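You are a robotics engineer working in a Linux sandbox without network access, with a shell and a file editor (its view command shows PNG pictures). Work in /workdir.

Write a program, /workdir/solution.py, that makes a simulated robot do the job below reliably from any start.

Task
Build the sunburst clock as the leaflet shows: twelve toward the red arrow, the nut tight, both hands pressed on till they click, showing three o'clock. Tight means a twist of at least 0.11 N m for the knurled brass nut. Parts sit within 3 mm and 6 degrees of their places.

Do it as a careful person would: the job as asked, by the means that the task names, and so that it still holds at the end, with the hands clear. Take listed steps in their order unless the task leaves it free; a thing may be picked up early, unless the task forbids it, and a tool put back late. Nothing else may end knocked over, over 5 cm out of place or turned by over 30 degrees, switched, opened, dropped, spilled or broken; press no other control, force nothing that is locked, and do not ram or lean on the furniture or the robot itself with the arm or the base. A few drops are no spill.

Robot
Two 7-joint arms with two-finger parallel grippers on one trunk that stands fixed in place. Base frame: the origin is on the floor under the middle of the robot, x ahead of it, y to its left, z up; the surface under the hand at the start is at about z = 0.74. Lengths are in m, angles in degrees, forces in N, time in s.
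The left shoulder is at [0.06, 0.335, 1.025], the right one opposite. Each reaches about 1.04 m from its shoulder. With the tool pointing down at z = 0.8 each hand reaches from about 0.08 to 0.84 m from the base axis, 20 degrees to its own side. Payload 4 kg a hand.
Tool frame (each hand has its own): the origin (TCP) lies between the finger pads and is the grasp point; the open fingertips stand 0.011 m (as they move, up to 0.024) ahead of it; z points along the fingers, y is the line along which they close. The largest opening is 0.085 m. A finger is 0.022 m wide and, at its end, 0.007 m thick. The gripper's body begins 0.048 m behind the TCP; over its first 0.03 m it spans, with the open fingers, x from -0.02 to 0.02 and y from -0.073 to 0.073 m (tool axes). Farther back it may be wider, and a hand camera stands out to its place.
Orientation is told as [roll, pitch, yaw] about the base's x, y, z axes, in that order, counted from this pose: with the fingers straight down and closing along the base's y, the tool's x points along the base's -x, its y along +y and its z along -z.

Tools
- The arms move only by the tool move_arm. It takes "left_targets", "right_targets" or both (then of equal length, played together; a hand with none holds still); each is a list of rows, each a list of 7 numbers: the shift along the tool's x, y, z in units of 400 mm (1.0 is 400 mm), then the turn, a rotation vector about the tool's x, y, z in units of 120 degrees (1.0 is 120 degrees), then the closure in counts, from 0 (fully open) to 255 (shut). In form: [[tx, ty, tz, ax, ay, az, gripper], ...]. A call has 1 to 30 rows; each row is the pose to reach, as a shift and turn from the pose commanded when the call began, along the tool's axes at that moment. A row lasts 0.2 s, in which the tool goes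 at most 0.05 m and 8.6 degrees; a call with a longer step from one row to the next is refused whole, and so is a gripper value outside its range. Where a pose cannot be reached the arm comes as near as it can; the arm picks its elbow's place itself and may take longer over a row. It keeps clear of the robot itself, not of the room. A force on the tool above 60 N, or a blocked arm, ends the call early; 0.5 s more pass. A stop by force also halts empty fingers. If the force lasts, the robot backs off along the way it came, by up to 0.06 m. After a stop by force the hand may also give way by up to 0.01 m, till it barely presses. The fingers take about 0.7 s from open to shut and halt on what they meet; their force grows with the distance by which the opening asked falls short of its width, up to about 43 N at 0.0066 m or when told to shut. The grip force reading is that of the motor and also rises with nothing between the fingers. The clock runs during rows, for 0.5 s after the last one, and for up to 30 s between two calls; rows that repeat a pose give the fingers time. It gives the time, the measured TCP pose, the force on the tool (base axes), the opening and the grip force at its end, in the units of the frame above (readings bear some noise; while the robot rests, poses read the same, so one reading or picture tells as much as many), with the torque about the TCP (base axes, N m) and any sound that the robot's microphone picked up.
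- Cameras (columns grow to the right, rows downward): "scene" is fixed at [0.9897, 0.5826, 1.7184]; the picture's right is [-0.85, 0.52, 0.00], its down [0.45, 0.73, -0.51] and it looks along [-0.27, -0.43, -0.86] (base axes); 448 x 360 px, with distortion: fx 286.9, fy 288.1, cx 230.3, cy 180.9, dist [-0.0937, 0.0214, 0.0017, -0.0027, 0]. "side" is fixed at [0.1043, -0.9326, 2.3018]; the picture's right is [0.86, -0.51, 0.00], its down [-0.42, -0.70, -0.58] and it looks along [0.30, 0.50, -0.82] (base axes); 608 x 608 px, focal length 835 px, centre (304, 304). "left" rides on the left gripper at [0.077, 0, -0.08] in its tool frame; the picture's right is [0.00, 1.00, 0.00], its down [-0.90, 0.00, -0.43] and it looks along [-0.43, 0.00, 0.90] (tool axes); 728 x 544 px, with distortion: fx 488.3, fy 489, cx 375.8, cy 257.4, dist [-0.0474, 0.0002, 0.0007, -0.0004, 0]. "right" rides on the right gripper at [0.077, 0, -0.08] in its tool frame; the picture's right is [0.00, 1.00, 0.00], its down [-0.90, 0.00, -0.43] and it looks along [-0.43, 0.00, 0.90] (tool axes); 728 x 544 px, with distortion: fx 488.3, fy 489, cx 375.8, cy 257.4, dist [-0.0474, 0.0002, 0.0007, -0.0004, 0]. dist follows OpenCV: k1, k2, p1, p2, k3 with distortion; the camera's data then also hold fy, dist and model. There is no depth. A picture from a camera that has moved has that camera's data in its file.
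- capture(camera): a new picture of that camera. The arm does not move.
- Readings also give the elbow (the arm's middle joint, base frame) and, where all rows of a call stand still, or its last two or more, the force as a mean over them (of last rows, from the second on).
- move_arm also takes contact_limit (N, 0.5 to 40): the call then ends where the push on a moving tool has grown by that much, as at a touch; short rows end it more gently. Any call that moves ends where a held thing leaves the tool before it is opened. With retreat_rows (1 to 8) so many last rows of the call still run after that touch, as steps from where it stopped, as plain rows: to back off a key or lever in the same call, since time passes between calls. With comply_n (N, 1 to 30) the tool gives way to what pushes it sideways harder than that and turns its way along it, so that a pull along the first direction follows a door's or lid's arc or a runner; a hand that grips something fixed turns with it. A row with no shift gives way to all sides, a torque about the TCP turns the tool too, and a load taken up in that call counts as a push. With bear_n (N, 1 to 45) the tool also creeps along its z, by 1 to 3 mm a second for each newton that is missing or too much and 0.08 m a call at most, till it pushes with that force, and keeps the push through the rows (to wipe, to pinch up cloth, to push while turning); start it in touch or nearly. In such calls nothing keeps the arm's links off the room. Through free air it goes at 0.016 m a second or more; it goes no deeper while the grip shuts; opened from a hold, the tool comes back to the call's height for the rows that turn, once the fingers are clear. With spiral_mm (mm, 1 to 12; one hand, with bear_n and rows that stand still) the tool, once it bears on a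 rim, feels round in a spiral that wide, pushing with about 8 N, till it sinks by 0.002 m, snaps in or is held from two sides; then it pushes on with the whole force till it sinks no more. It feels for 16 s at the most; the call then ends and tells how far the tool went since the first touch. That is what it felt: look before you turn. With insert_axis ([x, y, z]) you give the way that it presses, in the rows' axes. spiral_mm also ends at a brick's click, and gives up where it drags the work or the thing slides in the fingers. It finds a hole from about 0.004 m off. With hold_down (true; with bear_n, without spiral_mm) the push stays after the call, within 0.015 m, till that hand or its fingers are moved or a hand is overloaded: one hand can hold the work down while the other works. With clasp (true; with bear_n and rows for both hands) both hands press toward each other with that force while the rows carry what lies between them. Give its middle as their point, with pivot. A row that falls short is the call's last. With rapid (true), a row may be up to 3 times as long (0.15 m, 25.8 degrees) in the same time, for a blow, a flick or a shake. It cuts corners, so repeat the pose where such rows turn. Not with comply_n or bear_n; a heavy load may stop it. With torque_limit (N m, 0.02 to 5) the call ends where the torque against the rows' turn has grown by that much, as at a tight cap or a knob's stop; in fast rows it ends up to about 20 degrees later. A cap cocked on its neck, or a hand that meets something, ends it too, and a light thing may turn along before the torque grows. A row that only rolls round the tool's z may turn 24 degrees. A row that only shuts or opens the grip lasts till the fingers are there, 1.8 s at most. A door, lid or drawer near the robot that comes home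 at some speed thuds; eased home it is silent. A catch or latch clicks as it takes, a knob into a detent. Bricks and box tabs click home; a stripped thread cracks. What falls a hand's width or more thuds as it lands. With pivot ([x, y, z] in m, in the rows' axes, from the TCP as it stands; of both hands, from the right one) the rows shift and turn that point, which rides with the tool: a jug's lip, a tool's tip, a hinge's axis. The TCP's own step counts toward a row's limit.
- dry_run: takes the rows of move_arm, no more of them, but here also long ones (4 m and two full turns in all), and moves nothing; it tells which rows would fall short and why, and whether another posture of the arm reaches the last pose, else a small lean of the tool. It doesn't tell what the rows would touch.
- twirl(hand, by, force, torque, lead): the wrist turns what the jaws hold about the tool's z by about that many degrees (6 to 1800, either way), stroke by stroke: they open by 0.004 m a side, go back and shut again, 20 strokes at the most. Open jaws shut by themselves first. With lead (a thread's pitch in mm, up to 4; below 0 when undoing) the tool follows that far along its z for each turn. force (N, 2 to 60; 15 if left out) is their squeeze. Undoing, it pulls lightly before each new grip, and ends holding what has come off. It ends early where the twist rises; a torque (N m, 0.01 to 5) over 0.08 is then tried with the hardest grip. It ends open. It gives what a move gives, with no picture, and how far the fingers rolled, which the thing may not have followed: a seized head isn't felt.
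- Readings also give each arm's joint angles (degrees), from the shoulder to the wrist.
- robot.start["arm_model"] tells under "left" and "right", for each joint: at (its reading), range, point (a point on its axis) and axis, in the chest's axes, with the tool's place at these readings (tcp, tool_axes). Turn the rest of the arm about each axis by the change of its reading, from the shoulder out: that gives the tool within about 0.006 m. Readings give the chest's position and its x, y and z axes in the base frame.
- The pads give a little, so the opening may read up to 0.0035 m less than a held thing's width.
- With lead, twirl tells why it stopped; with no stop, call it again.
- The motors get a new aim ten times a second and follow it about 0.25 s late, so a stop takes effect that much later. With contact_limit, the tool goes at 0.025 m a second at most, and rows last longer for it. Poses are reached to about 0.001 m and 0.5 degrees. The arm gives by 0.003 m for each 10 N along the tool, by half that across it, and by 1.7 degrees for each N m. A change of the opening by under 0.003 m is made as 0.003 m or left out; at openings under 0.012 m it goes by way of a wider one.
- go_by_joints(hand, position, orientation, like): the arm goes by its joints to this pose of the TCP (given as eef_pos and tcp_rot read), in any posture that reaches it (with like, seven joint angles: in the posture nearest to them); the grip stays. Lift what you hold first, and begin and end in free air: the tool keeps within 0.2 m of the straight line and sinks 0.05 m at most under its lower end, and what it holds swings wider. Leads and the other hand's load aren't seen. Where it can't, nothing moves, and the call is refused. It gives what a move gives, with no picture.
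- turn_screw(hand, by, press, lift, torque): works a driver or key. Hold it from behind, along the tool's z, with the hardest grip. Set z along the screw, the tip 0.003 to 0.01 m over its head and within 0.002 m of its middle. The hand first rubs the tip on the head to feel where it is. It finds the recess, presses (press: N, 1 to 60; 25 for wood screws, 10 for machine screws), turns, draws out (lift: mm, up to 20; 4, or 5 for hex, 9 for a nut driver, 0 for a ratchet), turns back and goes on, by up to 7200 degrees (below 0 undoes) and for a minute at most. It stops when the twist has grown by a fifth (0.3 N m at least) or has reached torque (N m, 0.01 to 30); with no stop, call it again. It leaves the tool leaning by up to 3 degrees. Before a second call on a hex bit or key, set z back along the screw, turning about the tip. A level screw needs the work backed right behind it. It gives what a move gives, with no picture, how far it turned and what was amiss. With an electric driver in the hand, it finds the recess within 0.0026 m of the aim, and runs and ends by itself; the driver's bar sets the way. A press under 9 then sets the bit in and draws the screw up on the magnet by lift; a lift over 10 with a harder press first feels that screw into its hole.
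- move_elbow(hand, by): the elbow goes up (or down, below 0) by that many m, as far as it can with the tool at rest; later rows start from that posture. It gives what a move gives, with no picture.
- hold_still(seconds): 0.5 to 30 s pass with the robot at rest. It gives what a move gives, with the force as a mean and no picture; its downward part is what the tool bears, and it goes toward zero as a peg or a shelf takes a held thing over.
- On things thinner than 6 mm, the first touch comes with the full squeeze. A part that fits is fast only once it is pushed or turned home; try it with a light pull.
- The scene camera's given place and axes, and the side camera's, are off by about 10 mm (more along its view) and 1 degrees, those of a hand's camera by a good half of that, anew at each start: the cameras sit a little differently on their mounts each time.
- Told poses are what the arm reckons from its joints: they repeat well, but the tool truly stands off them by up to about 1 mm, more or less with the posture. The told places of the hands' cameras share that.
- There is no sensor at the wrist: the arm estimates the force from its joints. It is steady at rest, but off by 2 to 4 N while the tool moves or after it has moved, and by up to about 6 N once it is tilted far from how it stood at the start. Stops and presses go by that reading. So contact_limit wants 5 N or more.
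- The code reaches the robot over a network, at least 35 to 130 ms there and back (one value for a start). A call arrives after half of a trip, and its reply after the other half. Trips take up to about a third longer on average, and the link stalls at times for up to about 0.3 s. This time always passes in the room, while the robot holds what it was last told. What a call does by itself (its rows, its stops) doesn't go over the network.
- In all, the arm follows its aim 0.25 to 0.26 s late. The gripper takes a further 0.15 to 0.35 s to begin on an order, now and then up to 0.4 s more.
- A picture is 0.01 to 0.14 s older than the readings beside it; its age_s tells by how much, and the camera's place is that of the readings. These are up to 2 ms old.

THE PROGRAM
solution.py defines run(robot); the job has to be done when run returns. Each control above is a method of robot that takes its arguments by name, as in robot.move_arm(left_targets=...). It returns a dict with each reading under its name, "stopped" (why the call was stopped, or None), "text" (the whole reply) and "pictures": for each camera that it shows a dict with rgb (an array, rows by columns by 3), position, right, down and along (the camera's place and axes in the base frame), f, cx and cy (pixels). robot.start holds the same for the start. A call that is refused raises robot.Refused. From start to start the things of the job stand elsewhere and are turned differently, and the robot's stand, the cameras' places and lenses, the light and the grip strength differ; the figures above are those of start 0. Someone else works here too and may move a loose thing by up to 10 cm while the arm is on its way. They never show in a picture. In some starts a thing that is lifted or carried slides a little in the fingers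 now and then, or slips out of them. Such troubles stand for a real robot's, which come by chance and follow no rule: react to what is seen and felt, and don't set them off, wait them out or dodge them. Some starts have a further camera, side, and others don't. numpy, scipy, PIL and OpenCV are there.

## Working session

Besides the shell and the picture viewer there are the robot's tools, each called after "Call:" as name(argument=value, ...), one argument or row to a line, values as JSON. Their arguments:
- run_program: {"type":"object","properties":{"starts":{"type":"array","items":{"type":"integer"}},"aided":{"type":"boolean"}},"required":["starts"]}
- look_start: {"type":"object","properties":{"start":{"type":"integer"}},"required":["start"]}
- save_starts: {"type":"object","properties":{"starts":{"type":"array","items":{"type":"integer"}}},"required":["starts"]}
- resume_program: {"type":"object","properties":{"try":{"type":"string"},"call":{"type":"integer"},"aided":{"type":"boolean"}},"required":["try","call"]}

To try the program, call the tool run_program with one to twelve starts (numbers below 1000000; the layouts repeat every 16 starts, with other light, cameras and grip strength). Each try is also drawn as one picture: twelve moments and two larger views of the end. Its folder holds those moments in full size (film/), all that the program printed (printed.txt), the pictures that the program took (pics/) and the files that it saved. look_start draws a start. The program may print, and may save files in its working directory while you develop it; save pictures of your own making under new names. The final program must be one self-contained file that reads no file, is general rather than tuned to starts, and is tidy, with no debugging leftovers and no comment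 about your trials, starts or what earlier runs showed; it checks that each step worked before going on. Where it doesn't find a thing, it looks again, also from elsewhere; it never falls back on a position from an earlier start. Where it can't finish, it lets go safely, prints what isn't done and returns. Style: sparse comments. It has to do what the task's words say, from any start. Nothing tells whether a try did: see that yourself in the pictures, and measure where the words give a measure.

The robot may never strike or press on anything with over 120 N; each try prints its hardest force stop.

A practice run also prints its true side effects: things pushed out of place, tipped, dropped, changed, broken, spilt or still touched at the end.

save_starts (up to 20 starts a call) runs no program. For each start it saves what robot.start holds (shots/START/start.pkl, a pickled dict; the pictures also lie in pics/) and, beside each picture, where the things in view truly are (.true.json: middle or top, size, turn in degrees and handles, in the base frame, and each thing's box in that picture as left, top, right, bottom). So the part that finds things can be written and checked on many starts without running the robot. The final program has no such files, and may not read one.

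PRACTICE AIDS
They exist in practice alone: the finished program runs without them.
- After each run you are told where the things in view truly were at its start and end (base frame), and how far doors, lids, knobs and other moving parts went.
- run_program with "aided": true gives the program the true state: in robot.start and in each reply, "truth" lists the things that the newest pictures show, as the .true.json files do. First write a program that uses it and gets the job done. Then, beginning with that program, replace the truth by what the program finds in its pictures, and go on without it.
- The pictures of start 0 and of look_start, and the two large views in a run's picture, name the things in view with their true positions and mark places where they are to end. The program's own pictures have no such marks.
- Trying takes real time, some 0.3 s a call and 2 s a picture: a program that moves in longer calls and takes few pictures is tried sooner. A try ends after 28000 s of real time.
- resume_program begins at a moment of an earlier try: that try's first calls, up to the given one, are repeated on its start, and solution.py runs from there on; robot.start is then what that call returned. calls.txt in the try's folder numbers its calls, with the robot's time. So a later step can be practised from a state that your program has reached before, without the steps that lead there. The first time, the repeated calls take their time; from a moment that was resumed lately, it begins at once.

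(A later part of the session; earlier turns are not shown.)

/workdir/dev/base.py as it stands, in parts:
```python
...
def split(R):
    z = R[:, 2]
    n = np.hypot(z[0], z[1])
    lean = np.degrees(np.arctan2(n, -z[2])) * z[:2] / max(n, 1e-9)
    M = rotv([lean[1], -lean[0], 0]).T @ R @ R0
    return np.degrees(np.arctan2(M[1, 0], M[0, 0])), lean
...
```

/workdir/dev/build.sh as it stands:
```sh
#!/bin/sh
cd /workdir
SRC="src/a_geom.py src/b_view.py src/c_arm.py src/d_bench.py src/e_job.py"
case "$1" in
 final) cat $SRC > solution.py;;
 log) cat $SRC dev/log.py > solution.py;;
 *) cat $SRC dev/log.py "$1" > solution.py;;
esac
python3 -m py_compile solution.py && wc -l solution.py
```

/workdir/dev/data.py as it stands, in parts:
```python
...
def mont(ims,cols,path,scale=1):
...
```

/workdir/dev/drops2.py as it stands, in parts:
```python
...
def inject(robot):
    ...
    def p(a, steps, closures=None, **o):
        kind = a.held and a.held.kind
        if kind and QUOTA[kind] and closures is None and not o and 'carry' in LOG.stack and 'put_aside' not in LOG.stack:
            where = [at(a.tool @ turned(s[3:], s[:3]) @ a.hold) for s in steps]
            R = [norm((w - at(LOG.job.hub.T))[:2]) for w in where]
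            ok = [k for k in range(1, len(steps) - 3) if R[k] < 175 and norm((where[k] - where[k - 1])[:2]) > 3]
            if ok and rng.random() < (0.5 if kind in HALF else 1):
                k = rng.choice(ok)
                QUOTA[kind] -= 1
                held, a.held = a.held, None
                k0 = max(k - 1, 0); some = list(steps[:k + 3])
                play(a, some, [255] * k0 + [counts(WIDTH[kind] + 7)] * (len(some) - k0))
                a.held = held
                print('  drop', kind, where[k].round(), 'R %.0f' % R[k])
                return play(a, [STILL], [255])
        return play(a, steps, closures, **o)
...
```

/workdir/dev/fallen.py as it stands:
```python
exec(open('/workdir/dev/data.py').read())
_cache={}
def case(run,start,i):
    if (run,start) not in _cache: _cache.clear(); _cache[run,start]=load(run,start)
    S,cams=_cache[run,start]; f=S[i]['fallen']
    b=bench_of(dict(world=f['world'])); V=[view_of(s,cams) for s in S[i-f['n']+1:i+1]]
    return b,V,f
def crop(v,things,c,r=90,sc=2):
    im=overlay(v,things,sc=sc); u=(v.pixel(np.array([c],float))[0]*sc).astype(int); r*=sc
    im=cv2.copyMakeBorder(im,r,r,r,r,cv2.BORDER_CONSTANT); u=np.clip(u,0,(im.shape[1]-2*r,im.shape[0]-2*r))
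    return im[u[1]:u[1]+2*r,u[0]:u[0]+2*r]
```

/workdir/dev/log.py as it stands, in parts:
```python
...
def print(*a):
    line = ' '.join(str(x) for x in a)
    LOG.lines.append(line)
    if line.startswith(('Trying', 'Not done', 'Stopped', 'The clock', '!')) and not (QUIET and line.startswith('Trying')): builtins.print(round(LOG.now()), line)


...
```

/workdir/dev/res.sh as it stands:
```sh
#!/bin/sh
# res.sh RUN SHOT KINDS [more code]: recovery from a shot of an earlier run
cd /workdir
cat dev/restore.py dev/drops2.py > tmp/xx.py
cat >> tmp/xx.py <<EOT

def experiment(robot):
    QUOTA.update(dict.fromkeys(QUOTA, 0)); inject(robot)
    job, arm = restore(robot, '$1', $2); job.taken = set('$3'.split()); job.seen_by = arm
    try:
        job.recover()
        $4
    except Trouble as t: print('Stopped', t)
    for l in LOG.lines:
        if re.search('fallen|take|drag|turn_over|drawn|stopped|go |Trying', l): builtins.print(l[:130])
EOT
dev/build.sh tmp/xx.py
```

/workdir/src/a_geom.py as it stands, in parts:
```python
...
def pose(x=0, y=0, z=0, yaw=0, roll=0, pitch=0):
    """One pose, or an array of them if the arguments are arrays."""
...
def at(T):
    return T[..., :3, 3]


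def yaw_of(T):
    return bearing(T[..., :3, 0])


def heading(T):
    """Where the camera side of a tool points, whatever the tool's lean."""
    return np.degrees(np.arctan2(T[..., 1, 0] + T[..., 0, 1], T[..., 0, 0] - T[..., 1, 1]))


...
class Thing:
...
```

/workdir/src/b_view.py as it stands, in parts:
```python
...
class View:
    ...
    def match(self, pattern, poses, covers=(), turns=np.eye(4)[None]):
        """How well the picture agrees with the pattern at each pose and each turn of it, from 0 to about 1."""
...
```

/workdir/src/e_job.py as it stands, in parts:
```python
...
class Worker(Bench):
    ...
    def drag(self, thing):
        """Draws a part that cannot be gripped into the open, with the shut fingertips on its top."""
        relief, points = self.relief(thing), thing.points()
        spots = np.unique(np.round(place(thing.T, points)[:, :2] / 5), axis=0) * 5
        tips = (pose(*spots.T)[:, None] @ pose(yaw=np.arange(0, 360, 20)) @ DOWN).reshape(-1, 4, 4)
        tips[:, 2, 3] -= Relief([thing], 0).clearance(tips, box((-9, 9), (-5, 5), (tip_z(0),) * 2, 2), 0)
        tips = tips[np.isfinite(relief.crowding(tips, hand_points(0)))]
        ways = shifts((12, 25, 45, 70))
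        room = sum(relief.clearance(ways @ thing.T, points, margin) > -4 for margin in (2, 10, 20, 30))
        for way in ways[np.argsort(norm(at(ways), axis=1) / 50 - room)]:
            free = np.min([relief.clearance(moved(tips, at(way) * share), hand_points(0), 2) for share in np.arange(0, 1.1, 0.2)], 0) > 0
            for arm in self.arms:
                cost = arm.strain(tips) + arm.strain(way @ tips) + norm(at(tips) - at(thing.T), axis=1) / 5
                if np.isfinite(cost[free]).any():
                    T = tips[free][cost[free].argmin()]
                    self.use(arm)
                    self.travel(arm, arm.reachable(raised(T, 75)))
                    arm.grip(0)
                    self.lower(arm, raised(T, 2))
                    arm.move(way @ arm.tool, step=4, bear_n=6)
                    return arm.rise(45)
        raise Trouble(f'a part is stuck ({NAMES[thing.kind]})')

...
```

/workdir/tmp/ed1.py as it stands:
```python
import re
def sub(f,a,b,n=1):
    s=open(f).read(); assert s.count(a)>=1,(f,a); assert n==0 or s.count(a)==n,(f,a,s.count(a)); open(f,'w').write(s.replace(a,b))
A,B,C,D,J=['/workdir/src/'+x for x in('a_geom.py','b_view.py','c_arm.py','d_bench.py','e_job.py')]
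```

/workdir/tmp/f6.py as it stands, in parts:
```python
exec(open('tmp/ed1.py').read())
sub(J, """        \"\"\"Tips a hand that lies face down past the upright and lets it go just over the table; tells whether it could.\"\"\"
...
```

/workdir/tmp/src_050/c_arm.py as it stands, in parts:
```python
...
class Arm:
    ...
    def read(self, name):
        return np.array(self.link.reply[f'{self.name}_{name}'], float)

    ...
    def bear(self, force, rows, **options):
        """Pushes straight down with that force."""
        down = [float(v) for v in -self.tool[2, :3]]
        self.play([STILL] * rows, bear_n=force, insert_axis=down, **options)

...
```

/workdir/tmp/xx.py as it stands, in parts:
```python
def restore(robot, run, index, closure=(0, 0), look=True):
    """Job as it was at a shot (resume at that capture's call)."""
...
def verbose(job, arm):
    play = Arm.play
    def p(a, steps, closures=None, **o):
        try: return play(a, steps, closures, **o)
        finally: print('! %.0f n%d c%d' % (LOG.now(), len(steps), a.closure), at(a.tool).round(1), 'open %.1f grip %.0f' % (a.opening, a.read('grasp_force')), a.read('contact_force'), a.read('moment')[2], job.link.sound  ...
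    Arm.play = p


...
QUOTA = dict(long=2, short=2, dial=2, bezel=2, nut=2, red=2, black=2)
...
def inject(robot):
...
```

Call:
resume_program(
  try="051_start1004",
  call=272,
  aided=true,
)

```text
start 1004: the program ran to its end; ended at 739 s after 101 calls; force stops 0; side effects: none; picture: runs/053_start1004/film.png
truly, at the start (base frame, m): long gold ray middle [0.632, 0.383, 0.758], turned -101.0 degrees; long gold ray middle [0.622, 0.332, 0.758], turned -101.0 degrees; long gold ray middle [0.613, 0.28, 0.758], turned -101.0 degrees; long gold ray middle [0.603, 0.229, 0.758], turned -101.0 degrees; short brown ray middle [0.551, -0.223, 0.758], turned -87.0 degrees; short brown ray middle [0.554, -0.274, 0.758], turned -87.0 degrees; short brown ray middle [0.557, -0.326, 0.758], turned -87.0 degrees; short brown ray middle [0.56, -0.378, 0.758], turned -87.0 degrees; clock dial middle [0.838, 0.347, 0.747], turned 176.0 degrees; plaited bezel middle [0.749, -0.224, 0.746], turned -72.0 degrees; knurled brass nut middle [0.862, 0.456, 0.744], turned -154.0 degrees; short red hand middle [0.569, -0.017, 0.744], turned -132.0 degrees; long black hand middle [0.705, -0.056, 0.744], turned -111.0 degrees; ray rest middle [0.553, -0.301, 0.749], turned -87.0 degrees; ray rest middle [0.615, 0.306, 0.749], turned -101.0 degrees; clock hub middle [0.695, 0.05, 0.778], turned -90.0 degrees
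truly, at the end (base frame, m): long gold ray middle [0.695, 0.148, 0.764], turned -1.0 degrees; long gold ray middle [0.696, -0.05, 0.766], turned -178.0 degrees; long gold ray middle [0.596, 0.051, 0.765], turned 89.0 degrees; long gold ray middle [0.793, 0.049, 0.766], turned -90.0 degrees; short brown ray middle [0.636, -0.01, 0.765], turned 133.0 degrees; short brown ray middle [0.753, 0.107, 0.766], turned -46.0 degrees; short brown ray middle [0.543, -0.124, 0.747], turned 6.0 degrees; short brown ray middle [0.56, -0.379, 0.757], turned -87.0 degrees; clock dial middle [0.838, 0.347, 0.747], turned 176.0 degrees; plaited bezel middle [0.749, -0.224, 0.746], turned -72.0 degrees; knurled brass nut middle [0.862, 0.456, 0.744], turned -154.0 degrees; short red hand middle [0.532, -0.039, 0.744], turned -132.0 degrees; long black hand middle [0.633, -0.089, 0.744], turned -121.0 degrees; clock hub middle [0.694, 0.049, 0.778], turned -90.0 degrees; ray rest middle [0.614, 0.306, 0.749], turned -101.0 degrees; leaflet middle [1.053, 0.107, 0.873], turned -89.0 degrees
  fallen#7 black 100 true ([633, -89, 744], -121.0) seen ([632, -87, 744], 0, '')
  fallen#10 short 100 true ([595, -1, 747], 6.0) seen ([593, -2, 747], 0, 'C')
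 546 drag
  fallen#18 black 100 true ([633, -89, 744], -121.0) seen ([632, -87, 744], 0, '')
  fallen#21 short 100 true ([591, -4, 747], 5.0) seen ([588, -5, 747], 0, 'C')
 642 take short r c40 [590  -5 747] 0/0
     drawn [2. 0. 1.]
  fallen#29 black 100 true ([633, -89, 744], -121.0) seen ([632, -87, 744], 0, '')
```

```bash
cd /workdir && dev/res.sh 051_start1007 28 "long"
```

```text
1921 solution.py
```

Call:
resume_program(
  try="051_start1007",
  call=131,
  aided=true,
)

```text
start 1007: the program ran to its end; ended at 565 s after 141 calls; force stops 0; side effects: none; picture: runs/054_start1007/film.png
truly, at the start (base frame, m): long gold ray middle [0.556, 0.405, 0.758], turned -80.0 degrees; long gold ray middle [0.565, 0.354, 0.758], turned -80.0 degrees; long gold ray middle [0.574, 0.302, 0.758], turned -80.0 degrees; long gold ray middle [0.583, 0.251, 0.758], turned -80.0 degrees; short brown ray middle [0.534, -0.173, 0.758], turned -90.0 degrees; short brown ray middle [0.533, -0.225, 0.758], turned -90.0 degrees; short brown ray middle [0.533, -0.277, 0.758], turned -90.0 degrees; short brown ray middle [0.532, -0.329, 0.758], turned -90.0 degrees; clock dial middle [0.762, 0.244, 0.747], turned 10.0 degrees; plaited bezel middle [0.783, -0.178, 0.746], turned 60.0 degrees; knurled brass nut middle [0.591, -0.024, 0.744], turned 91.0 degrees; short red hand middle [0.567, -0.098, 0.744], turned 122.0 degrees; long black hand middle [0.636, -0.35, 0.744], turned -10.0 degrees; ray rest middle [0.567, 0.327, 0.749], turned -80.0 degrees; clock hub middle [0.695, 0.0, 0.778], turned -90.0 degrees; ray rest middle [0.53, -0.251, 0.749], turned -90.0 degrees
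truly, at the end (base frame, m): long gold ray middle [0.556, 0.405, 0.757], turned -80.0 degrees; long gold ray middle [0.565, 0.354, 0.757], turned -80.0 degrees; long gold ray middle [0.696, 0.135, 0.747], turned 92.0 degrees; long gold ray middle [0.698, 0.116, 0.747], turned 92.0 degrees; short brown ray middle [0.534, -0.173, 0.758], turned -90.0 degrees; short brown ray middle [0.533, -0.225, 0.758], turned -90.0 degrees; short brown ray middle [0.533, -0.277, 0.758], turned -90.0 degrees; short brown ray middle [0.532, -0.329, 0.758], turned -90.0 degrees; clock dial middle [0.762, 0.244, 0.747], turned 10.0 degrees; plaited bezel middle [0.749, -0.349, 0.746], turned 62.0 degrees; knurled brass nut middle [0.541, 0.16, 0.744], turned 91.0 degrees; short red hand middle [0.567, -0.098, 0.744], turned 122.0 degrees; long black hand middle [0.636, -0.35, 0.744], turned -10.0 degrees; clock hub middle [0.695, 0.0, 0.778], turned -90.0 degrees; ray rest middle [0.566, 0.327, 0.749], turned -80.0 degrees; ray rest middle [0.53, -0.251, 0.749], turned -90.0 degrees
565 Stopped a fallen part is not free yet
  fallen#7 long 100 true ([698, 117, 747], 91.0) seen ([697, 118, 747], 0, 'C')
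  fallen#10 long 100 true ([696, 135, 747], 92.0) seen ([696, 136, 747], 0, 'C')
 302 drag
  fallen#18 long 100 true ([698, 116, 747], 92.0) seen ([697, 117, 747], 0, 'C')
  fallen#21 long 100 true ([696, 135, 747], 92.0) seen ([695, 136, 747], 0, 'C')
 381 drag
  fallen#29 long 100 true ([698, 116, 747], 92.0) seen ([697, 117, 747], 0, 'C')
  fallen#32 long 100 true ([696, 135, 747], 92.0) seen ([696, 136, 747], 0, 'C')
 463 drag
  fallen#40 long 100 true ([698, 116, 747], 92.0) seen ([698, 117, 747], 0, 'C')
  fallen#43 long 100 true ([696, 135, 747], 92.0) seen ([695, 136, 747], 0, 'C')
 547 drag
Stopped a fallen part is not free yet
```

```bash
cd /workdir && grep -n "" runs/054_start1007/calls.txt | sed -n '150,172p' | cut -c1-200
```

```text
150:150 291.2 s move_arm
151:151 293.4 s move_arm
152:152 293.6 s capture
153:153 297.5 s move_arm
154:154 297.6 s capture
155:155 301.5 s move_arm
156:156 301.6 s capture
157:157 309.9 s move_arm
158:158 310.7 s move_arm
159:159 312.5 s move_arm
160:160 313.6 s move_arm
161:161 315.0 s move_arm
162:162 316.0 s move_arm
163:163 318.1 s move_arm
164:164 319.4 s move_arm
165:165 320.7 s move_arm
166:166 322.9 s move_arm
167:167 324.6 s move_arm
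168:168 324.8 s capture
169:169 328.2 s move_arm
170:170 328.3 s capture
171:171 331.0 s move_arm
172:172 331.2 s capture
```

```bash
cd /workdir && cat > tmp/x.py <<'EOF'

def experiment(robot):
    QUOTA.update(dict.fromkeys(QUOTA, 0)); inject(robot)
    job, arm = restore(robot, '051_start1007', 28); job.taken = {'long'}; job.seen_by = arm
    job.loose = [t for t in job.loose if t.kind != 'long'] + [Thing('long', pose(697, 118, 746.7, -179)), Thing('long', pose(696, 136, 746.7, -178))]
    job.loose[-2].caught = True
    verbose(job, arm)
    move = Arm.move
    def m(a, goal, **o):
        if 'bear_n' in o: print('! goal', at(goal).round(), round(heading(goal)))
        return move(a, goal, **o)
    Arm.move = m
    job.drag(job.loose[-2])
EOF
cat dev/restore.py dev/drops2.py tmp/x.py > tmp/xx.py; dev/build.sh tmp/xx.py
cat > tmp/t.py <<'EOF'
exec(open('/workdir/dev/fallen.py').read())
b,V,f=case('051',1007,35); print(yaw_of(f['found']),at(f['found']))
EOF
python3 tmp/t.py
```

```text
1924 solution.py
3.632687468092652 [697.31 116.1  746.7 ]
```

Call:
resume_program(
  try="051_start1007",
  call=131,
  aided=true,
)

```text
start 1007: the program ran to its end; ended at 256 s after 8 calls; force stops 0; side effects: none; picture: runs/055_start1007/film.png
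truly, at the start (base frame, m): long gold ray middle [0.556, 0.405, 0.758], turned -80.0 degrees; long gold ray middle [0.565, 0.354, 0.758], turned -80.0 degrees; long gold ray middle [0.574, 0.302, 0.758], turned -80.0 degrees; long gold ray middle [0.583, 0.251, 0.758], turned -80.0 degrees; short brown ray middle [0.534, -0.173, 0.758], turned -90.0 degrees; short brown ray middle [0.533, -0.225, 0.758], turned -90.0 degrees; short brown ray middle [0.533, -0.277, 0.758], turned -90.0 degrees; short brown ray middle [0.532, -0.329, 0.758], turned -90.0 degrees; clock dial middle [0.762, 0.244, 0.747], turned 10.0 degrees; plaited bezel middle [0.783, -0.178, 0.746], turned 60.0 degrees; knurled brass nut middle [0.591, -0.024, 0.744], turned 91.0 degrees; short red hand middle [0.567, -0.098, 0.744], turned 122.0 degrees; long black hand middle [0.636, -0.35, 0.744], turned -10.0 degrees; ray rest middle [0.567, 0.327, 0.749], turned -80.0 degrees; clock hub middle [0.695, 0.0, 0.778], turned -90.0 degrees; ray rest middle [0.53, -0.251, 0.749], turned -90.0 degrees
truly, at the end (base frame, m): long gold ray middle [0.556, 0.405, 0.757], turned -80.0 degrees; long gold ray middle [0.565, 0.354, 0.757], turned -80.0 degrees; long gold ray middle [0.696, 0.135, 0.747], turned 92.0 degrees; long gold ray middle [0.698, 0.116, 0.747], turned 92.0 degrees; short brown ray middle [0.534, -0.173, 0.758], turned -90.0 degrees; short brown ray middle [0.533, -0.225, 0.758], turned -90.0 degrees; short brown ray middle [0.533, -0.277, 0.758], turned -90.0 degrees; short brown ray middle [0.532, -0.329, 0.758], turned -90.0 degrees; clock dial middle [0.762, 0.244, 0.747], turned 10.0 degrees; plaited bezel middle [0.749, -0.349, 0.746], turned 62.0 degrees; knurled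 brass nut middle [0.541, 0.16, 0.744], turned 91.0 degrees; short red hand middle [0.567, -0.098, 0.744], turned 122.0 degrees; long black hand middle [0.636, -0.35, 0.744], turned -10.0 degrees; clock hub middle [0.695, 0.0, 0.778], turned -90.0 degrees; ray rest middle [0.566, 0.327, 0.749], turned -80.0 degrees; leaflet middle [1.034, -0.09, 0.873], turned -84.0 degrees
247 ! 247 n5 c0 [695.4 115.  864.9] open 84.8 grip 0 [-1.2  0.3  1.2] 0.0 
248 ! 248 n1 c0 [695.6 114.3 851.1] open 84.8 grip 0 [-1.4  0.9  0.3] 0.05 
250 ! 250 n1 c255 [695.5 114.5 850.6] open 0.0 grip 19 [-0.9  1.2  0.5] 0.11 
251 ! 251 n1 c255 [693.7 115.7 805.1] open 0.0 grip 18 [0.  1.  1.1] 0.09 
252 ! 252 n4 c255 [695.7 114.8 785.6] open 0.0 grip 19 [-1.   1.2  2.1] 0.12 
253 ! 253 n2 c255 [695.1 114.4 777.6] open 0.0 grip 19 [-0.6  1.8  1.9] 0.12 
253 ! goal [713.  97. 778.] 0
255 ! 255 n7 c255 [712.6  96.7 768.6] open 0.0 grip 18 [-1.9 -0.4  1.2] 0.23 
256 ! 256 n3 c255 [713.1  97.5 813.9] open 0.0 grip 20 [-0.1 -0.7  1.3] 0.04
```

```bash
cd /workdir && cat > tmp/f7.py <<'EOF'
exec(open('tmp/ed1.py').read())
sub(J, """                    arm.move(way @ arm.tool, step=4, bear_n=6)
""", """                    arm.bear(6, 5)
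                    arm.move(way @ arm.tool, step=4)
""")
EOF
python3 tmp/f7.py; cat dev/restore.py dev/drops2.py tmp/x.py > tmp/xx.py; dev/build.sh tmp/xx.py
```

```text
1925 solution.py
```

Call:
resume_program(
  try="051_start1007",
  call=131,
  aided=true,
)

```text
start 1007: the program ran to its end; ended at 258 s after 9 calls; force stops 0; side effects: none; picture: runs/056_start1007/film.png
truly, at the start (base frame, m): long gold ray middle [0.556, 0.405, 0.758], turned -80.0 degrees; long gold ray middle [0.565, 0.354, 0.758], turned -80.0 degrees; long gold ray middle [0.574, 0.302, 0.758], turned -80.0 degrees; long gold ray middle [0.583, 0.251, 0.758], turned -80.0 degrees; short brown ray middle [0.534, -0.173, 0.758], turned -90.0 degrees; short brown ray middle [0.533, -0.225, 0.758], turned -90.0 degrees; short brown ray middle [0.533, -0.277, 0.758], turned -90.0 degrees; short brown ray middle [0.532, -0.329, 0.758], turned -90.0 degrees; clock dial middle [0.762, 0.244, 0.747], turned 10.0 degrees; plaited bezel middle [0.783, -0.178, 0.746], turned 60.0 degrees; knurled brass nut middle [0.591, -0.024, 0.744], turned 91.0 degrees; short red hand middle [0.567, -0.098, 0.744], turned 122.0 degrees; long black hand middle [0.636, -0.35, 0.744], turned -10.0 degrees; ray rest middle [0.567, 0.327, 0.749], turned -80.0 degrees; clock hub middle [0.695, 0.0, 0.778], turned -90.0 degrees; ray rest middle [0.53, -0.251, 0.749], turned -90.0 degrees
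truly, at the end (base frame, m): long gold ray middle [0.556, 0.405, 0.757], turned -80.0 degrees; long gold ray middle [0.565, 0.354, 0.757], turned -80.0 degrees; long gold ray middle [0.696, 0.135, 0.747], turned 92.0 degrees; long gold ray middle [0.702, 0.113, 0.747], turned 92.0 degrees; short brown ray middle [0.534, -0.173, 0.758], turned -90.0 degrees; short brown ray middle [0.533, -0.225, 0.758], turned -90.0 degrees; short brown ray middle [0.533, -0.277, 0.758], turned -90.0 degrees; short brown ray middle [0.532, -0.329, 0.758], turned -90.0 degrees; clock dial middle [0.762, 0.244, 0.747], turned 10.0 degrees; plaited bezel middle [0.749, -0.349, 0.746], turned 62.0 degrees; knurled brass nut middle [0.541, 0.16, 0.744], turned 91.0 degrees; short red hand middle [0.567, -0.098, 0.744], turned 122.0 degrees; long black hand middle [0.636, -0.35, 0.744], turned -10.0 degrees; clock hub middle [0.695, 0.0, 0.778], turned -90.0 degrees; ray rest middle [0.566, 0.327, 0.749], turned -80.0 degrees; leaflet middle [1.034, -0.09, 0.873], turned -84.0 degrees
247 ! 247 n5 c0 [695.6 114.  865.2] open 84.8 grip 0 [-0.4  0.5  1.7] 0.05 
248 ! 248 n1 c0 [695.4 115.4 851.3] open 84.8 grip 0 [-1.7  0.7  1.3] 0.14 
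249 ! 249 n1 c255 [694.6 115.8 850.2] open 0.0 grip 20 [-0.6  1.7  1.1] 0.05 
250 ! 250 n1 c255 [695.8 114.8 807.8] open 0.0 grip 20 [0.2 0.  2.6] 0.06 
252 ! 252 n5 c255 [694.6 114.9 783.5] open 0.0 grip 20 [-1.  -0.3  2.3] 0.01 
253 ! 253 n2 c255 [694.2 115.1 777.4] open 0.0 grip 20 [-0.1  2.6  2.4] 0.01 
254 ! 254 n5 c255 [694.4 114.3 775.8] open 0.0 grip 20 [-2.1  1.8  6. ] -0.06 
257 ! 257 n7 c255 [712.4  97.1 774.1] open 0.0 grip 20 [-0.7  0.5  0.4] 0.18 
258 ! 258 n3 c255 [712.2  97.5 818.8] open 0.0 grip 20 [ 1.4 -0.2 -0.8] 0.04
```

```bash
cd /workdir && sed -i "s/^QUOTA = .*/QUOTA = dict(long=1, short=1, dial=1, bezel=1, nut=3, red=3, black=3)/; s/if R\[k\] < 175 and/if 15 < R[k] < 190 and/" dev/drops2.py && dev/build.sh dev/drops2.py
cp -r src tmp/src_057
```

```text
1879 solution.py
```

Call:
run_program(
  starts=[1000,1003,1006,1009,1010,1013],
  aided=true,
)

```text
start 1000: the program ran to its end; ended at 3215 s after 1621 calls; force stops 0; side effects: none; picture: runs/057_start1000/film.png
truly, at the start (base frame, m): long gold ray middle [0.606, 0.38, 0.758], turned -92.0 degrees; long gold ray middle [0.605, 0.328, 0.758], turned -92.0 degrees; long gold ray middle [0.603, 0.276, 0.758], turned -92.0 degrees; long gold ray middle [0.602, 0.224, 0.758], turned -92.0 degrees; short brown ray middle [0.544, -0.204, 0.758], turned -60.0 degrees; short brown ray middle [0.57, -0.249, 0.758], turned -60.0 degrees; short brown ray middle [0.595, -0.294, 0.758], turned -60.0 degrees; short brown ray middle [0.621, -0.34, 0.758], turned -60.0 degrees; clock dial middle [0.82, 0.216, 0.747], turned 146.0 degrees; plaited bezel middle [0.781, -0.202, 0.746], turned -41.0 degrees; knurled brass nut middle [0.785, 0.46, 0.744], turned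 77.0 degrees; short red hand middle [0.612, -0.071, 0.744], turned 104.0 degrees; long black hand middle [0.714, -0.348, 0.744], turned 39.0 degrees; ray rest middle [0.601, 0.302, 0.749], turned -92.0 degrees; ray rest middle [0.58, -0.273, 0.749], turned -60.0 degrees; clock hub middle [0.695, 0.05, 0.778], turned -90.0 degrees
truly, at the end (base frame, m): long gold ray middle [0.596, 0.047, 0.765], turned 91.0 degrees; long gold ray middle [0.697, -0.05, 0.766], turned -180.0 degrees; long gold ray middle [0.795, 0.049, 0.766], turned -89.0 degrees; long gold ray middle [0.695, 0.148, 0.764], turned 8.0 degrees; short brown ray middle [0.754, 0.108, 0.766], turned -46.0 degrees; short brown ray middle [0.755, -0.012, 0.765], turned -141.0 degrees; short brown ray middle [0.638, -0.01, 0.765], turned 138.0 degrees; short brown ray middle [0.638, 0.108, 0.767], turned 44.0 degrees; clock dial middle [0.696, 0.049, 0.784], turned -90.0 degrees; plaited bezel middle [0.696, 0.049, 0.784], turned -35.0 degrees; knurled brass nut middle [0.696, 0.049, 0.795], turned 92.0 degrees; short red hand middle [0.696, 0.036, 0.805], turned -89.0 degrees; long black hand middle [0.717, 0.048, 0.813], turned -91.0 degrees; ray rest middle [0.601, 0.302, 0.749], turned -92.0 degrees; ray rest middle [0.579, -0.272, 0.749], turned -60.0 degrees
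3215 The clock is built.

start 1003: the program ran to its end; ended at 1339 s after 588 calls; force stops 0; side effects: none; picture: runs/057_start1003/film.png
truly, at the start (base frame, m): long gold ray middle [0.623, 0.567, 0.758], turned -74.0 degrees; long gold ray middle [0.638, 0.517, 0.758], turned -74.0 degrees; long gold ray middle [0.653, 0.467, 0.758], turned -74.0 degrees; long gold ray middle [0.667, 0.417, 0.758], turned -74.0 degrees; short brown ray middle [0.614, -0.081, 0.758], turned -98.0 degrees; short brown ray middle [0.607, -0.133, 0.758], turned -98.0 degrees; short brown ray middle [0.6, -0.184, 0.758], turned -98.0 degrees; short brown ray middle [0.593, -0.236, 0.758], turned -98.0 degrees; clock dial middle [0.874, 0.335, 0.747], turned -147.0 degrees; plaited bezel middle [0.874, -0.142, 0.746], turned 70.0 degrees; knurled brass nut middle [0.583, 0.265, 0.744], turned -58.0 degrees; short red hand middle [0.686, 0.011, 0.744], turned -106.0 degrees; long black hand middle [0.758, -0.32, 0.744], turned -126.0 degrees; ray rest middle [0.601, -0.158, 0.749], turned -98.0 degrees; clock hub middle [0.745, 0.15, 0.778], turned -90.0 degrees
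truly, at the end (base frame, m): long gold ray middle [0.844, 0.149, 0.766], turned -92.0 degrees; long gold ray middle [0.787, 0.203, 0.747], turned 78.0 degrees; long gold ray middle [0.746, 0.052, 0.767], turned 179.0 degrees; long gold ray middle [0.647, 0.151, 0.765], turned 89.0 degrees; short brown ray middle [0.614, -0.081, 0.758], turned -98.0 degrees; short brown ray middle [0.607, -0.133, 0.758], turned -98.0 degrees; short brown ray middle [0.6, -0.184, 0.758], turned -98.0 degrees; short brown ray middle [0.593, -0.236, 0.758], turned -98.0 degrees; clock dial middle [0.874, 0.335, 0.747], turned -147.0 degrees; plaited bezel middle [0.874, -0.142, 0.746], turned 70.0 degrees; knurled brass nut middle [0.583, 0.265, 0.744], turned -58.0 degrees; short red hand middle [0.686, 0.011, 0.744], turned -106.0 degrees; long black hand middle [0.758, -0.32, 0.744], turned -126.0 degrees; ray rest middle [0.643, 0.489, 0.749], turned -74.0 degrees
1335 Stopped: a part was not found (long gold rays)
1339 Not done: long gold rays: not in place; short brown rays: not in place; dial: not in place; bezel: not in place; nut: not in place; short red hand: not in place; long black hand: not in place

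start 1006: the program ran to its end; ended at 2827 s after 1397 calls; force stops 0; side effects: none; picture: runs/057_start1006/film.png
truly, at the start (base frame, m): long gold ray middle [0.565, 0.329, 0.758], turned -88.0 degrees; long gold ray middle [0.567, 0.277, 0.758], turned -88.0 degrees; long gold ray middle [0.568, 0.225, 0.758], turned -88.0 degrees; long gold ray middle [0.57, 0.173, 0.758], turned -88.0 degrees; short brown ray middle [0.586, -0.261, 0.758], turned -94.0 degrees; short brown ray middle [0.582, -0.313, 0.758], turned -94.0 degrees; short brown ray middle [0.579, -0.365, 0.758], turned -94.0 degrees; short brown ray middle [0.576, -0.417, 0.758], turned -94.0 degrees; clock dial middle [0.787, 0.145, 0.747], turned -120.0 degrees; plaited bezel middle [0.771, -0.273, 0.746], turned 16.0 degrees; knurled brass nut middle [0.642, 0.106, 0.744], turned 166.0 degrees; short red hand middle [0.753, -0.513, 0.744], turned -177.0 degrees; long black hand middle [0.505, -0.338, 0.744], turned -176.0 degrees; ray rest middle [0.578, -0.339, 0.749], turned -94.0 degrees; ray rest middle [0.565, 0.251, 0.749], turned -88.0 degrees; clock hub middle [0.695, -0.05, 0.778], turned -90.0 degrees
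truly, at the end (base frame, m): long gold ray middle [0.596, -0.051, 0.765], turned 90.0 degrees; long gold ray middle [0.697, -0.148, 0.766], turned -178.0 degrees; long gold ray middle [0.794, -0.05, 0.766], turned -92.0 degrees; long gold ray middle [0.697, 0.049, 0.764], turned -1.0 degrees; short brown ray middle [0.638, -0.109, 0.765], turned -42.0 degrees; short brown ray middle [0.637, 0.009, 0.767], turned 44.0 degrees; short brown ray middle [0.754, -0.108, 0.765], turned -135.0 degrees; short brown ray middle [0.754, 0.009, 0.766], turned -44.0 degrees; clock dial middle [0.696, -0.049, 0.784], turned -91.0 degrees; plaited bezel middle [0.697, -0.05, 0.784], turned 90.0 degrees; knurled brass nut middle [0.695, -0.05, 0.795], turned -11.0 degrees; short red hand middle [0.695, -0.063, 0.805], turned -92.0 degrees; long black hand middle [0.689, -0.079, 0.787], turned -8.0 degrees; ray rest middle [0.577, -0.337, 0.749], turned -94.0 degrees; ray rest middle [0.565, 0.252, 0.749], turned -88.0 degrees
2819 Stopped: the grip missed (long black hand)
2827 Not done: long black hand: not in place

start 1009: the program ran to its end; ended at 1736 s after 929 calls; force stops 0; side effects: none; picture: runs/057_start1009/film.png
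truly, at the start (base frame, m): long gold ray middle [0.62, 0.472, 0.758], turned -104.0 degrees; long gold ray middle [0.608, 0.421, 0.758], turned -104.0 degrees; long gold ray middle [0.596, 0.371, 0.758], turned -104.0 degrees; long gold ray middle [0.584, 0.32, 0.758], turned -104.0 degrees; short brown ray middle [0.578, -0.142, 0.758], turned -96.0 degrees; short brown ray middle [0.573, -0.194, 0.758], turned -96.0 degrees; short brown ray middle [0.568, -0.246, 0.758], turned -96.0 degrees; short brown ray middle [0.563, -0.298, 0.758], turned -96.0 degrees; clock dial middle [0.763, 0.254, 0.747], turned 110.0 degrees; plaited bezel middle [0.785, -0.202, 0.746], turned 49.0 degrees; knurled brass nut middle [0.581, 0.164, 0.744], turned 158.0 degrees; short red hand middle [0.663, -0.403, 0.744], turned -152.0 degrees; long black hand middle [0.531, -0.414, 0.744], turned -106.0 degrees; clock hub middle [0.695, 0.05, 0.778], turned -90.0 degrees; ray rest middle [0.6, 0.397, 0.749], turned -104.0 degrees; ray rest middle [0.568, -0.22, 0.749], turned -96.0 degrees
truly, at the end (base frame, m): long gold ray middle [0.692, -0.048, 0.766], turned 177.0 degrees; long gold ray middle [0.596, 0.051, 0.765], turned 89.0 degrees; long gold ray middle [0.694, 0.149, 0.764], turned 3.0 degrees; long gold ray middle [0.793, 0.05, 0.766], turned -89.0 degrees; short brown ray middle [0.754, 0.109, 0.766], turned -43.0 degrees; short brown ray middle [0.637, 0.11, 0.767], turned 44.0 degrees; short brown ray middle [0.635, -0.008, 0.765], turned 132.0 degrees; short brown ray middle [0.753, -0.008, 0.765], turned -136.0 degrees; clock dial middle [0.695, 0.05, 0.785], turned -90.0 degrees; plaited bezel middle [0.694, 0.05, 0.784], turned 71.0 degrees; knurled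 brass nut middle [0.634, 0.07, 0.794], turned 129.0 degrees; short red hand middle [0.663, -0.403, 0.744], turned -152.0 degrees; long black hand middle [0.531, -0.414, 0.744], turned -106.0 degrees; ray rest middle [0.598, 0.394, 0.749], turned -103.0 degrees; ray rest middle [0.567, -0.22, 0.749], turned -96.0 degrees
1728 Stopped: the grip missed (nut)
1736 Not done: nut: not in place; short red hand: not in place; long black hand: not in place

start 1010: the program ran to its end; ended at 2516 s after 1275 calls; force stops 0; side effects: none; picture: runs/057_start1010/film.png
truly, at the start (base frame, m): long gold ray middle [0.565, 0.404, 0.758], turned -57.0 degrees; long gold ray middle [0.594, 0.36, 0.758], turned -57.0 degrees; long gold ray middle [0.622, 0.316, 0.758], turned -57.0 degrees; long gold ray middle [0.65, 0.273, 0.758], turned -57.0 degrees; short brown ray middle [0.566, -0.215, 0.758], turned -95.0 degrees; short brown ray middle [0.561, -0.266, 0.758], turned -95.0 degrees; short brown ray middle [0.557, -0.318, 0.758], turned -95.0 degrees; short brown ray middle [0.552, -0.37, 0.758], turned -95.0 degrees; clock dial middle [0.822, 0.374, 0.747], turned -77.0 degrees; plaited bezel middle [0.716, -0.146, 0.746], turned 20.0 degrees; knurled brass nut middle [0.639, 0.492, 0.744], turned -169.0 degrees; short red hand middle [0.878, -0.012, 0.744], turned -45.0 degrees; long black hand middle [0.76, -0.282, 0.744], turned 106.0 degrees; ray rest middle [0.606, 0.337, 0.749], turned -57.0 degrees; clock hub middle [0.695, 0.05, 0.778], turned -90.0 degrees; ray rest middle [0.556, -0.292, 0.749], turned -95.0 degrees
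truly, at the end (base frame, m): long gold ray middle [0.694, 0.148, 0.764], turned 0.0 degrees; long gold ray middle [0.696, -0.05, 0.766], turned -178.0 degrees; long gold ray middle [0.596, 0.048, 0.765], turned 91.0 degrees; long gold ray middle [0.794, 0.048, 0.766], turned -93.0 degrees; short brown ray middle [0.753, 0.109, 0.766], turned -42.0 degrees; short brown ray middle [0.753, -0.01, 0.765], turned -140.0 degrees; short brown ray middle [0.635, -0.009, 0.765], turned 136.0 degrees; short brown ray middle [0.637, 0.108, 0.767], turned 45.0 degrees; clock dial middle [0.695, 0.049, 0.785], turned -90.0 degrees; plaited bezel middle [0.694, 0.049, 0.784], turned 132.0 degrees; knurled brass nut middle [0.694, 0.049, 0.795], turned 43.0 degrees; short red hand middle [0.695, 0.036, 0.805], turned -89.0 degrees; long black hand middle [0.716, 0.048, 0.813], turned -92.0 degrees; ray rest middle [0.605, 0.337, 0.749], turned -57.0 degrees; ray rest middle [0.556, -0.291, 0.749], turned -95.0 degrees
2516 The clock is built.

start 1013: the program ran to its end; ended at 1949 s after 1031 calls; force stops 0; side effects: none; picture: runs/057_start1013/film.png
truly, at the start (base frame, m): long gold ray middle [0.642, 0.389, 0.758], turned -75.0 degrees; long gold ray middle [0.656, 0.339, 0.758], turned -75.0 degrees; long gold ray middle [0.67, 0.289, 0.758], turned -75.0 degrees; long gold ray middle [0.684, 0.239, 0.758], turned -75.0 degrees; short brown ray middle [0.595, -0.183, 0.758], turned -90.0 degrees; short brown ray middle [0.595, -0.235, 0.758], turned -90.0 degrees; short brown ray middle [0.595, -0.287, 0.758], turned -90.0 degrees; short brown ray middle [0.595, -0.339, 0.758], turned -90.0 degrees; clock dial middle [0.879, 0.293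, 0.747], turned 153.0 degrees; plaited bezel middle [0.745, -0.258, 0.746], turned 105.0 degrees; knurled brass nut middle [0.61, 0.069, 0.744], turned -97.0 degrees; short red hand middle [0.594, 0.0, 0.744], turned 62.0 degrees; long black hand middle [0.631, -0.064, 0.744], turned -69.0 degrees; ray rest middle [0.592, -0.261, 0.749], turned -90.0 degrees; ray rest middle [0.66, 0.313, 0.749], turned -75.0 degrees; clock hub middle [0.745, 0.05, 0.778], turned -90.0 degrees
truly, at the end (base frame, m): long gold ray middle [0.745, 0.149, 0.764], turned -2.0 degrees; long gold ray middle [0.646, 0.046, 0.765], turned 94.0 degrees; long gold ray middle [0.844, 0.05, 0.766], turned -90.0 degrees; long gold ray middle [0.748, -0.049, 0.766], turned 173.0 degrees; short brown ray middle [0.802, 0.11, 0.766], turned -42.0 degrees; short brown ray middle [0.687, -0.01, 0.765], turned 135.0 degrees; short brown ray middle [0.685, 0.107, 0.767], turned 49.0 degrees; short brown ray middle [0.805, -0.008, 0.765], turned -132.0 degrees; clock dial middle [0.745, 0.049, 0.785], turned -89.0 degrees; plaited bezel middle [0.745, 0.048, 0.784], turned 18.0 degrees; knurled brass nut middle [0.614, 0.054, 0.752], turned 176.0 degrees; short red hand middle [0.594, 0.0, 0.744], turned 62.0 degrees; long black hand middle [0.713, -0.426, 0.744], turned -91.0 degrees; ray rest middle [0.592, -0.261, 0.749], turned -90.0 degrees; ray rest middle [0.66, 0.313, 0.749], turned -75.0 degrees
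1942 Stopped: the grip missed (nut)
1949 Not done: nut: not in place; short red hand: not in place; long black hand: not in place
```

```bash
cd /workdir && cat > dev/dropsum.py <<'EOF'
import sys,re
# one line a drop: what followed until the next drop
for s in sys.argv[2:]:
    print('==',s)
    out=[];cur=None
    for l in open(f'/workdir/runs/{sys.argv[1]}_start{s}/log.txt'):
        l=l.strip()
        if l.startswith('drop'):
            kind=l.split()[1]; cur=[' '.join(l.split()[1:2]+l.split()[-2:])]; out.append(cur)
        elif cur is None: continue
        elif l.startswith('fallen') and l.split()[1]==kind:
            m=re.match(r'fallen(#\d+) \w+ (\d+) true (.*)seen (.*)',l)
            cur.append(m[1]+re.sub(r"[()\[\],']|np\.\w+",'',m[3]+'> '+m[4]).replace('.0',''))
        elif re.match(r'\d+ (put_aside|drag|turn_over|put_away)',l): cur.append(l.split()[1])
        elif l.startswith('Trying') and 'slipped from' not in l: cur.append('!'+l[14:34])
    for c in out: print(' | '.join(c[:8]),'...' *(len(c)>8))
EOF
python3 dev/dropsum.py 057 1000 1003 1006 1009 1010 1013
```

```text
== 1000
long R 82 | #34715 125 747 -90 > 715 124 746 0 C | put_aside | drag | #45705 135 747 -91 > 705 134 746 0 C | put_aside | drag | #56705 139 747 -92 > 704 140 746 0  
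short R 162 
dial R 25 | #106723 103 784 -107 > 723 103 784 0 C | put_aside 
bezel R 185 | #131758 -151 746 -48 > 756 -151 746 0 C | put_aside | !the grip missed (nut 
nut R 55 | #165714 131 744 109 > 714 130 744 0 C | put_aside | drag 
nut R 74 | #186724 127 744 104 > 724 127 744 0 C | put_aside | drag 
nut R 75 | #207733 134 744 92 > 733 134 744 0 C | put_aside 
red R 27 | #232674 11 791 -92 > 674 10 786 3 CD | #235674 11 791 -92 > 674 11 788 13 C | put_aside | #243750 266 744 -91 > 750 266 744 0  
red R 88 | #253719 131 744 -86 > 718 131 744 0 CD | turn_over | put_aside | drag | #261724 142 744 -87 > 723 142 744 0 C | put_aside | #269750 265 744 -90 > 750 265 744 0  
red R 59 | #279713 161 746 82 > 711 162 746 58 C | put_aside | drag | #287725 172 746 83 > 723 172 747 56 C | put_aside | drag | #295741 175 744 104 > 742 176 744 0 CD ...
black R 172 | #335720 -119 744 -20 > 715 -119 744 0  
black R 127 | #345759 -73 744 6 > 758 -73 744 0  
black R 123 | #355761 -42 744 -22 > 756 -42 744 0 C | put_aside | #363758 -200 744 -90 > 756 -200 744 0  
== 1003
long R 133 | #25787 203 747 78 > None | #34787 203 747 78 > None | #43787 203 747 78 > None | !a part was not found | #61787 203 747 78 > None | #70787 203 747 78 > None | #79787 203 747 78 > None ...
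== 1006
long R 88 | #25731 32 747 -92 > 730 30 746 0 C | put_aside 
short R 130 | #58628 -248 747 27 > 628 -248 746 0 C | put_aside 
dial R 54 | #83727 17 784 -100 > 727 17 780 8 C | put_aside 
bezel R 83 | #102749 -152 772 58 > 748 -152 769 24 C | put_aside 
nut R 28 | #119682 -8 786 146 > 682 -8 785 3 C | put_aside 
nut R 54 | #134638 7 779 173 > 637 7 776 6 C | #137638 7 779 173 > 637 7 778 4 C | put_aside 
nut R 131 | #152599 48 744 90 > 599 47 743 0 C | put_aside 
red R 117 | #171725 -158 744 38 > 724 -160 743 0 C | put_aside | drag | #179752 -186 744 37 > 751 -188 743 0  
red R 47 | #189723 -116 794 -38 > 722 -115 794 0 C | #192723 -116 794 -38 > 722 -115 794 3 C | put_aside | #200706 -303 744 -90 > 705 -304 743 0  | !the grip missed (sho | #210661 -366 744 -61 > 659 -366 743 0  
red R 140 | #220646 -198 744 122 > 647 -199 743 0 CD | turn_over | #228738 -314 744 -118 > 739 -314 743 0  
black R 109 | #242642 -176 744 -115 > 642 -174 743 0  
black R 28 | #252689 -79 787 -8 > 716 -42 781 6 C | #255689 -79 787 -8 > 716 -42 782 5 C | put_aside | !the grip missed (lon | #263689 -79 787 -8 > 716 -142 752 28 CD | #266689 -79 787 -8 > None | turn_over ...
== 1009
long R 53 | #31658 101 784 -150 > 658 100 785 3 C | #34658 101 784 -150 > None | put_aside 
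short R 148 | #60676 -156 747 -117 > 675 -157 747 0 C | put_aside | #68660 -168 747 -35 > 660 -168 747 0  
dial R 149 | #88744 194 761 51 > 742 194 757 15 C | put_aside | #96745 194 761 51 > 743 193 757 15 C | put_aside 
bezel R 161 | #115756 -116 763 43 > 755 -116 761 17 C | put_aside | !the grip missed (bez 
nut R 71 | #140605 85 744 83 > 605 85 744 0  
nut R 60 | #150634 74 794 129 > 693 -78 763 10 C | put_aside | !the grip missed (nut | #158634 73 794 129 > 689 -78 767 2 C | put_aside | !the grip missed (nut | #166635 75 794 127 > 683 -78 766 17 C ...
== 1010
long R 158 
short R 166 
dial R 58 | #67730 137 780 -83 > 730 136 777 11 C | put_aside 
bezel R 128 | #86736 -91 764 143 > 736 -90 762 18 C | put_aside | #94721 -199 746 143 > 721 -199 746 0  
nut R 28 | #107691 91 786 77 > 691 91 786 1 C | put_aside 
nut R 28 | #122660 94 794 128 > 659 94 794 2 C | #125660 94 794 128 > 659 94 794 3 C | put_aside 
nut R 89 | #140599 93 744 89 > 599 93 744 0  | put_aside 
red R 26 | #159755 20 795 -74 > 753 19 794 1 C | #162755 20 795 -74 > 753 19 794 1 C | put_aside | #170736 -199 744 -88 > 736 -199 744 0  
red R 159 | #180723 -128 744 -81 > 722 -129 744 0 C | put_aside | #188735 -200 744 -84 > 734 -200 744 0  
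red R 159 | #198731 -157 744 -94 > 731 -157 744 0  
black R 112 | #214756 -82 744 19 > 754 -83 744 0  
black R 61 | #224758 -63 744 -102 > 758 -61 744 0  
black R 46 | #234755 -55 744 -79 > 755 -58 744 0 C | put_aside | #242772 -200 744 -90 > 772 -200 744 0  
== 1013
long R 126 | #34721 191 747 -76 > 721 192 747 0  
short R 178 | #64645 -113 747 170 > 643 -113 747 0  
dial R 28 | #89775 101 784 -171 > 775 100 786 0 C | put_aside | !the grip missed (bez 
bezel R 102 | #121723 -90 764 77 > 723 -90 761 15 C | put_aside 
nut R 44 | #148707 80 792 -179 > 707 79 792 4 C | put_aside 
nut R 81 | #169667 103 744 132 > 667 102 745 0 C | put_aside | drag | #180624 103 744 132 > 625 102 745 0  
nut R 80 | #193620 63 752 -142 > 623 55 761 3 C | #196620 63 752 -142 > 621 54 761 6 C | put_aside | !the grip missed (nut | #207614 59 752 179 > 615 52 760 6 C | #210614 59 752 179 > 615 53 759 4 C | put_aside ...
```

```bash
cd /workdir && cat > tmp/t.py <<'EOF'
exec(open('/workdir/dev/fallen.py').read())
ims=[]
for st,i in ((1003,25),(1006,252),(1009,150),(1013,193)):
    b,V,f=case('057',st,i); c=1000*np.array(f['true'][0]['centre']); print(f['point'],f['within'])
    th=[Thing(f['kind'],f['found'])] if f['found'] is not None else []
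    ims+=[cv2.resize(crop(v,th,c,70 if st==1013 else 150),(300,300),interpolation=cv2.INTER_AREA) for v in V]
mont(ims,3,'v/a.png')
EOF
python3 tmp/t.py
```

```text
[745.91 149.55 779.22] 190
[695.03 -49.98 777.02] 190
[ 598.37 -133.61  740.43] 100
[745.95  47.59 778.73] 190
```

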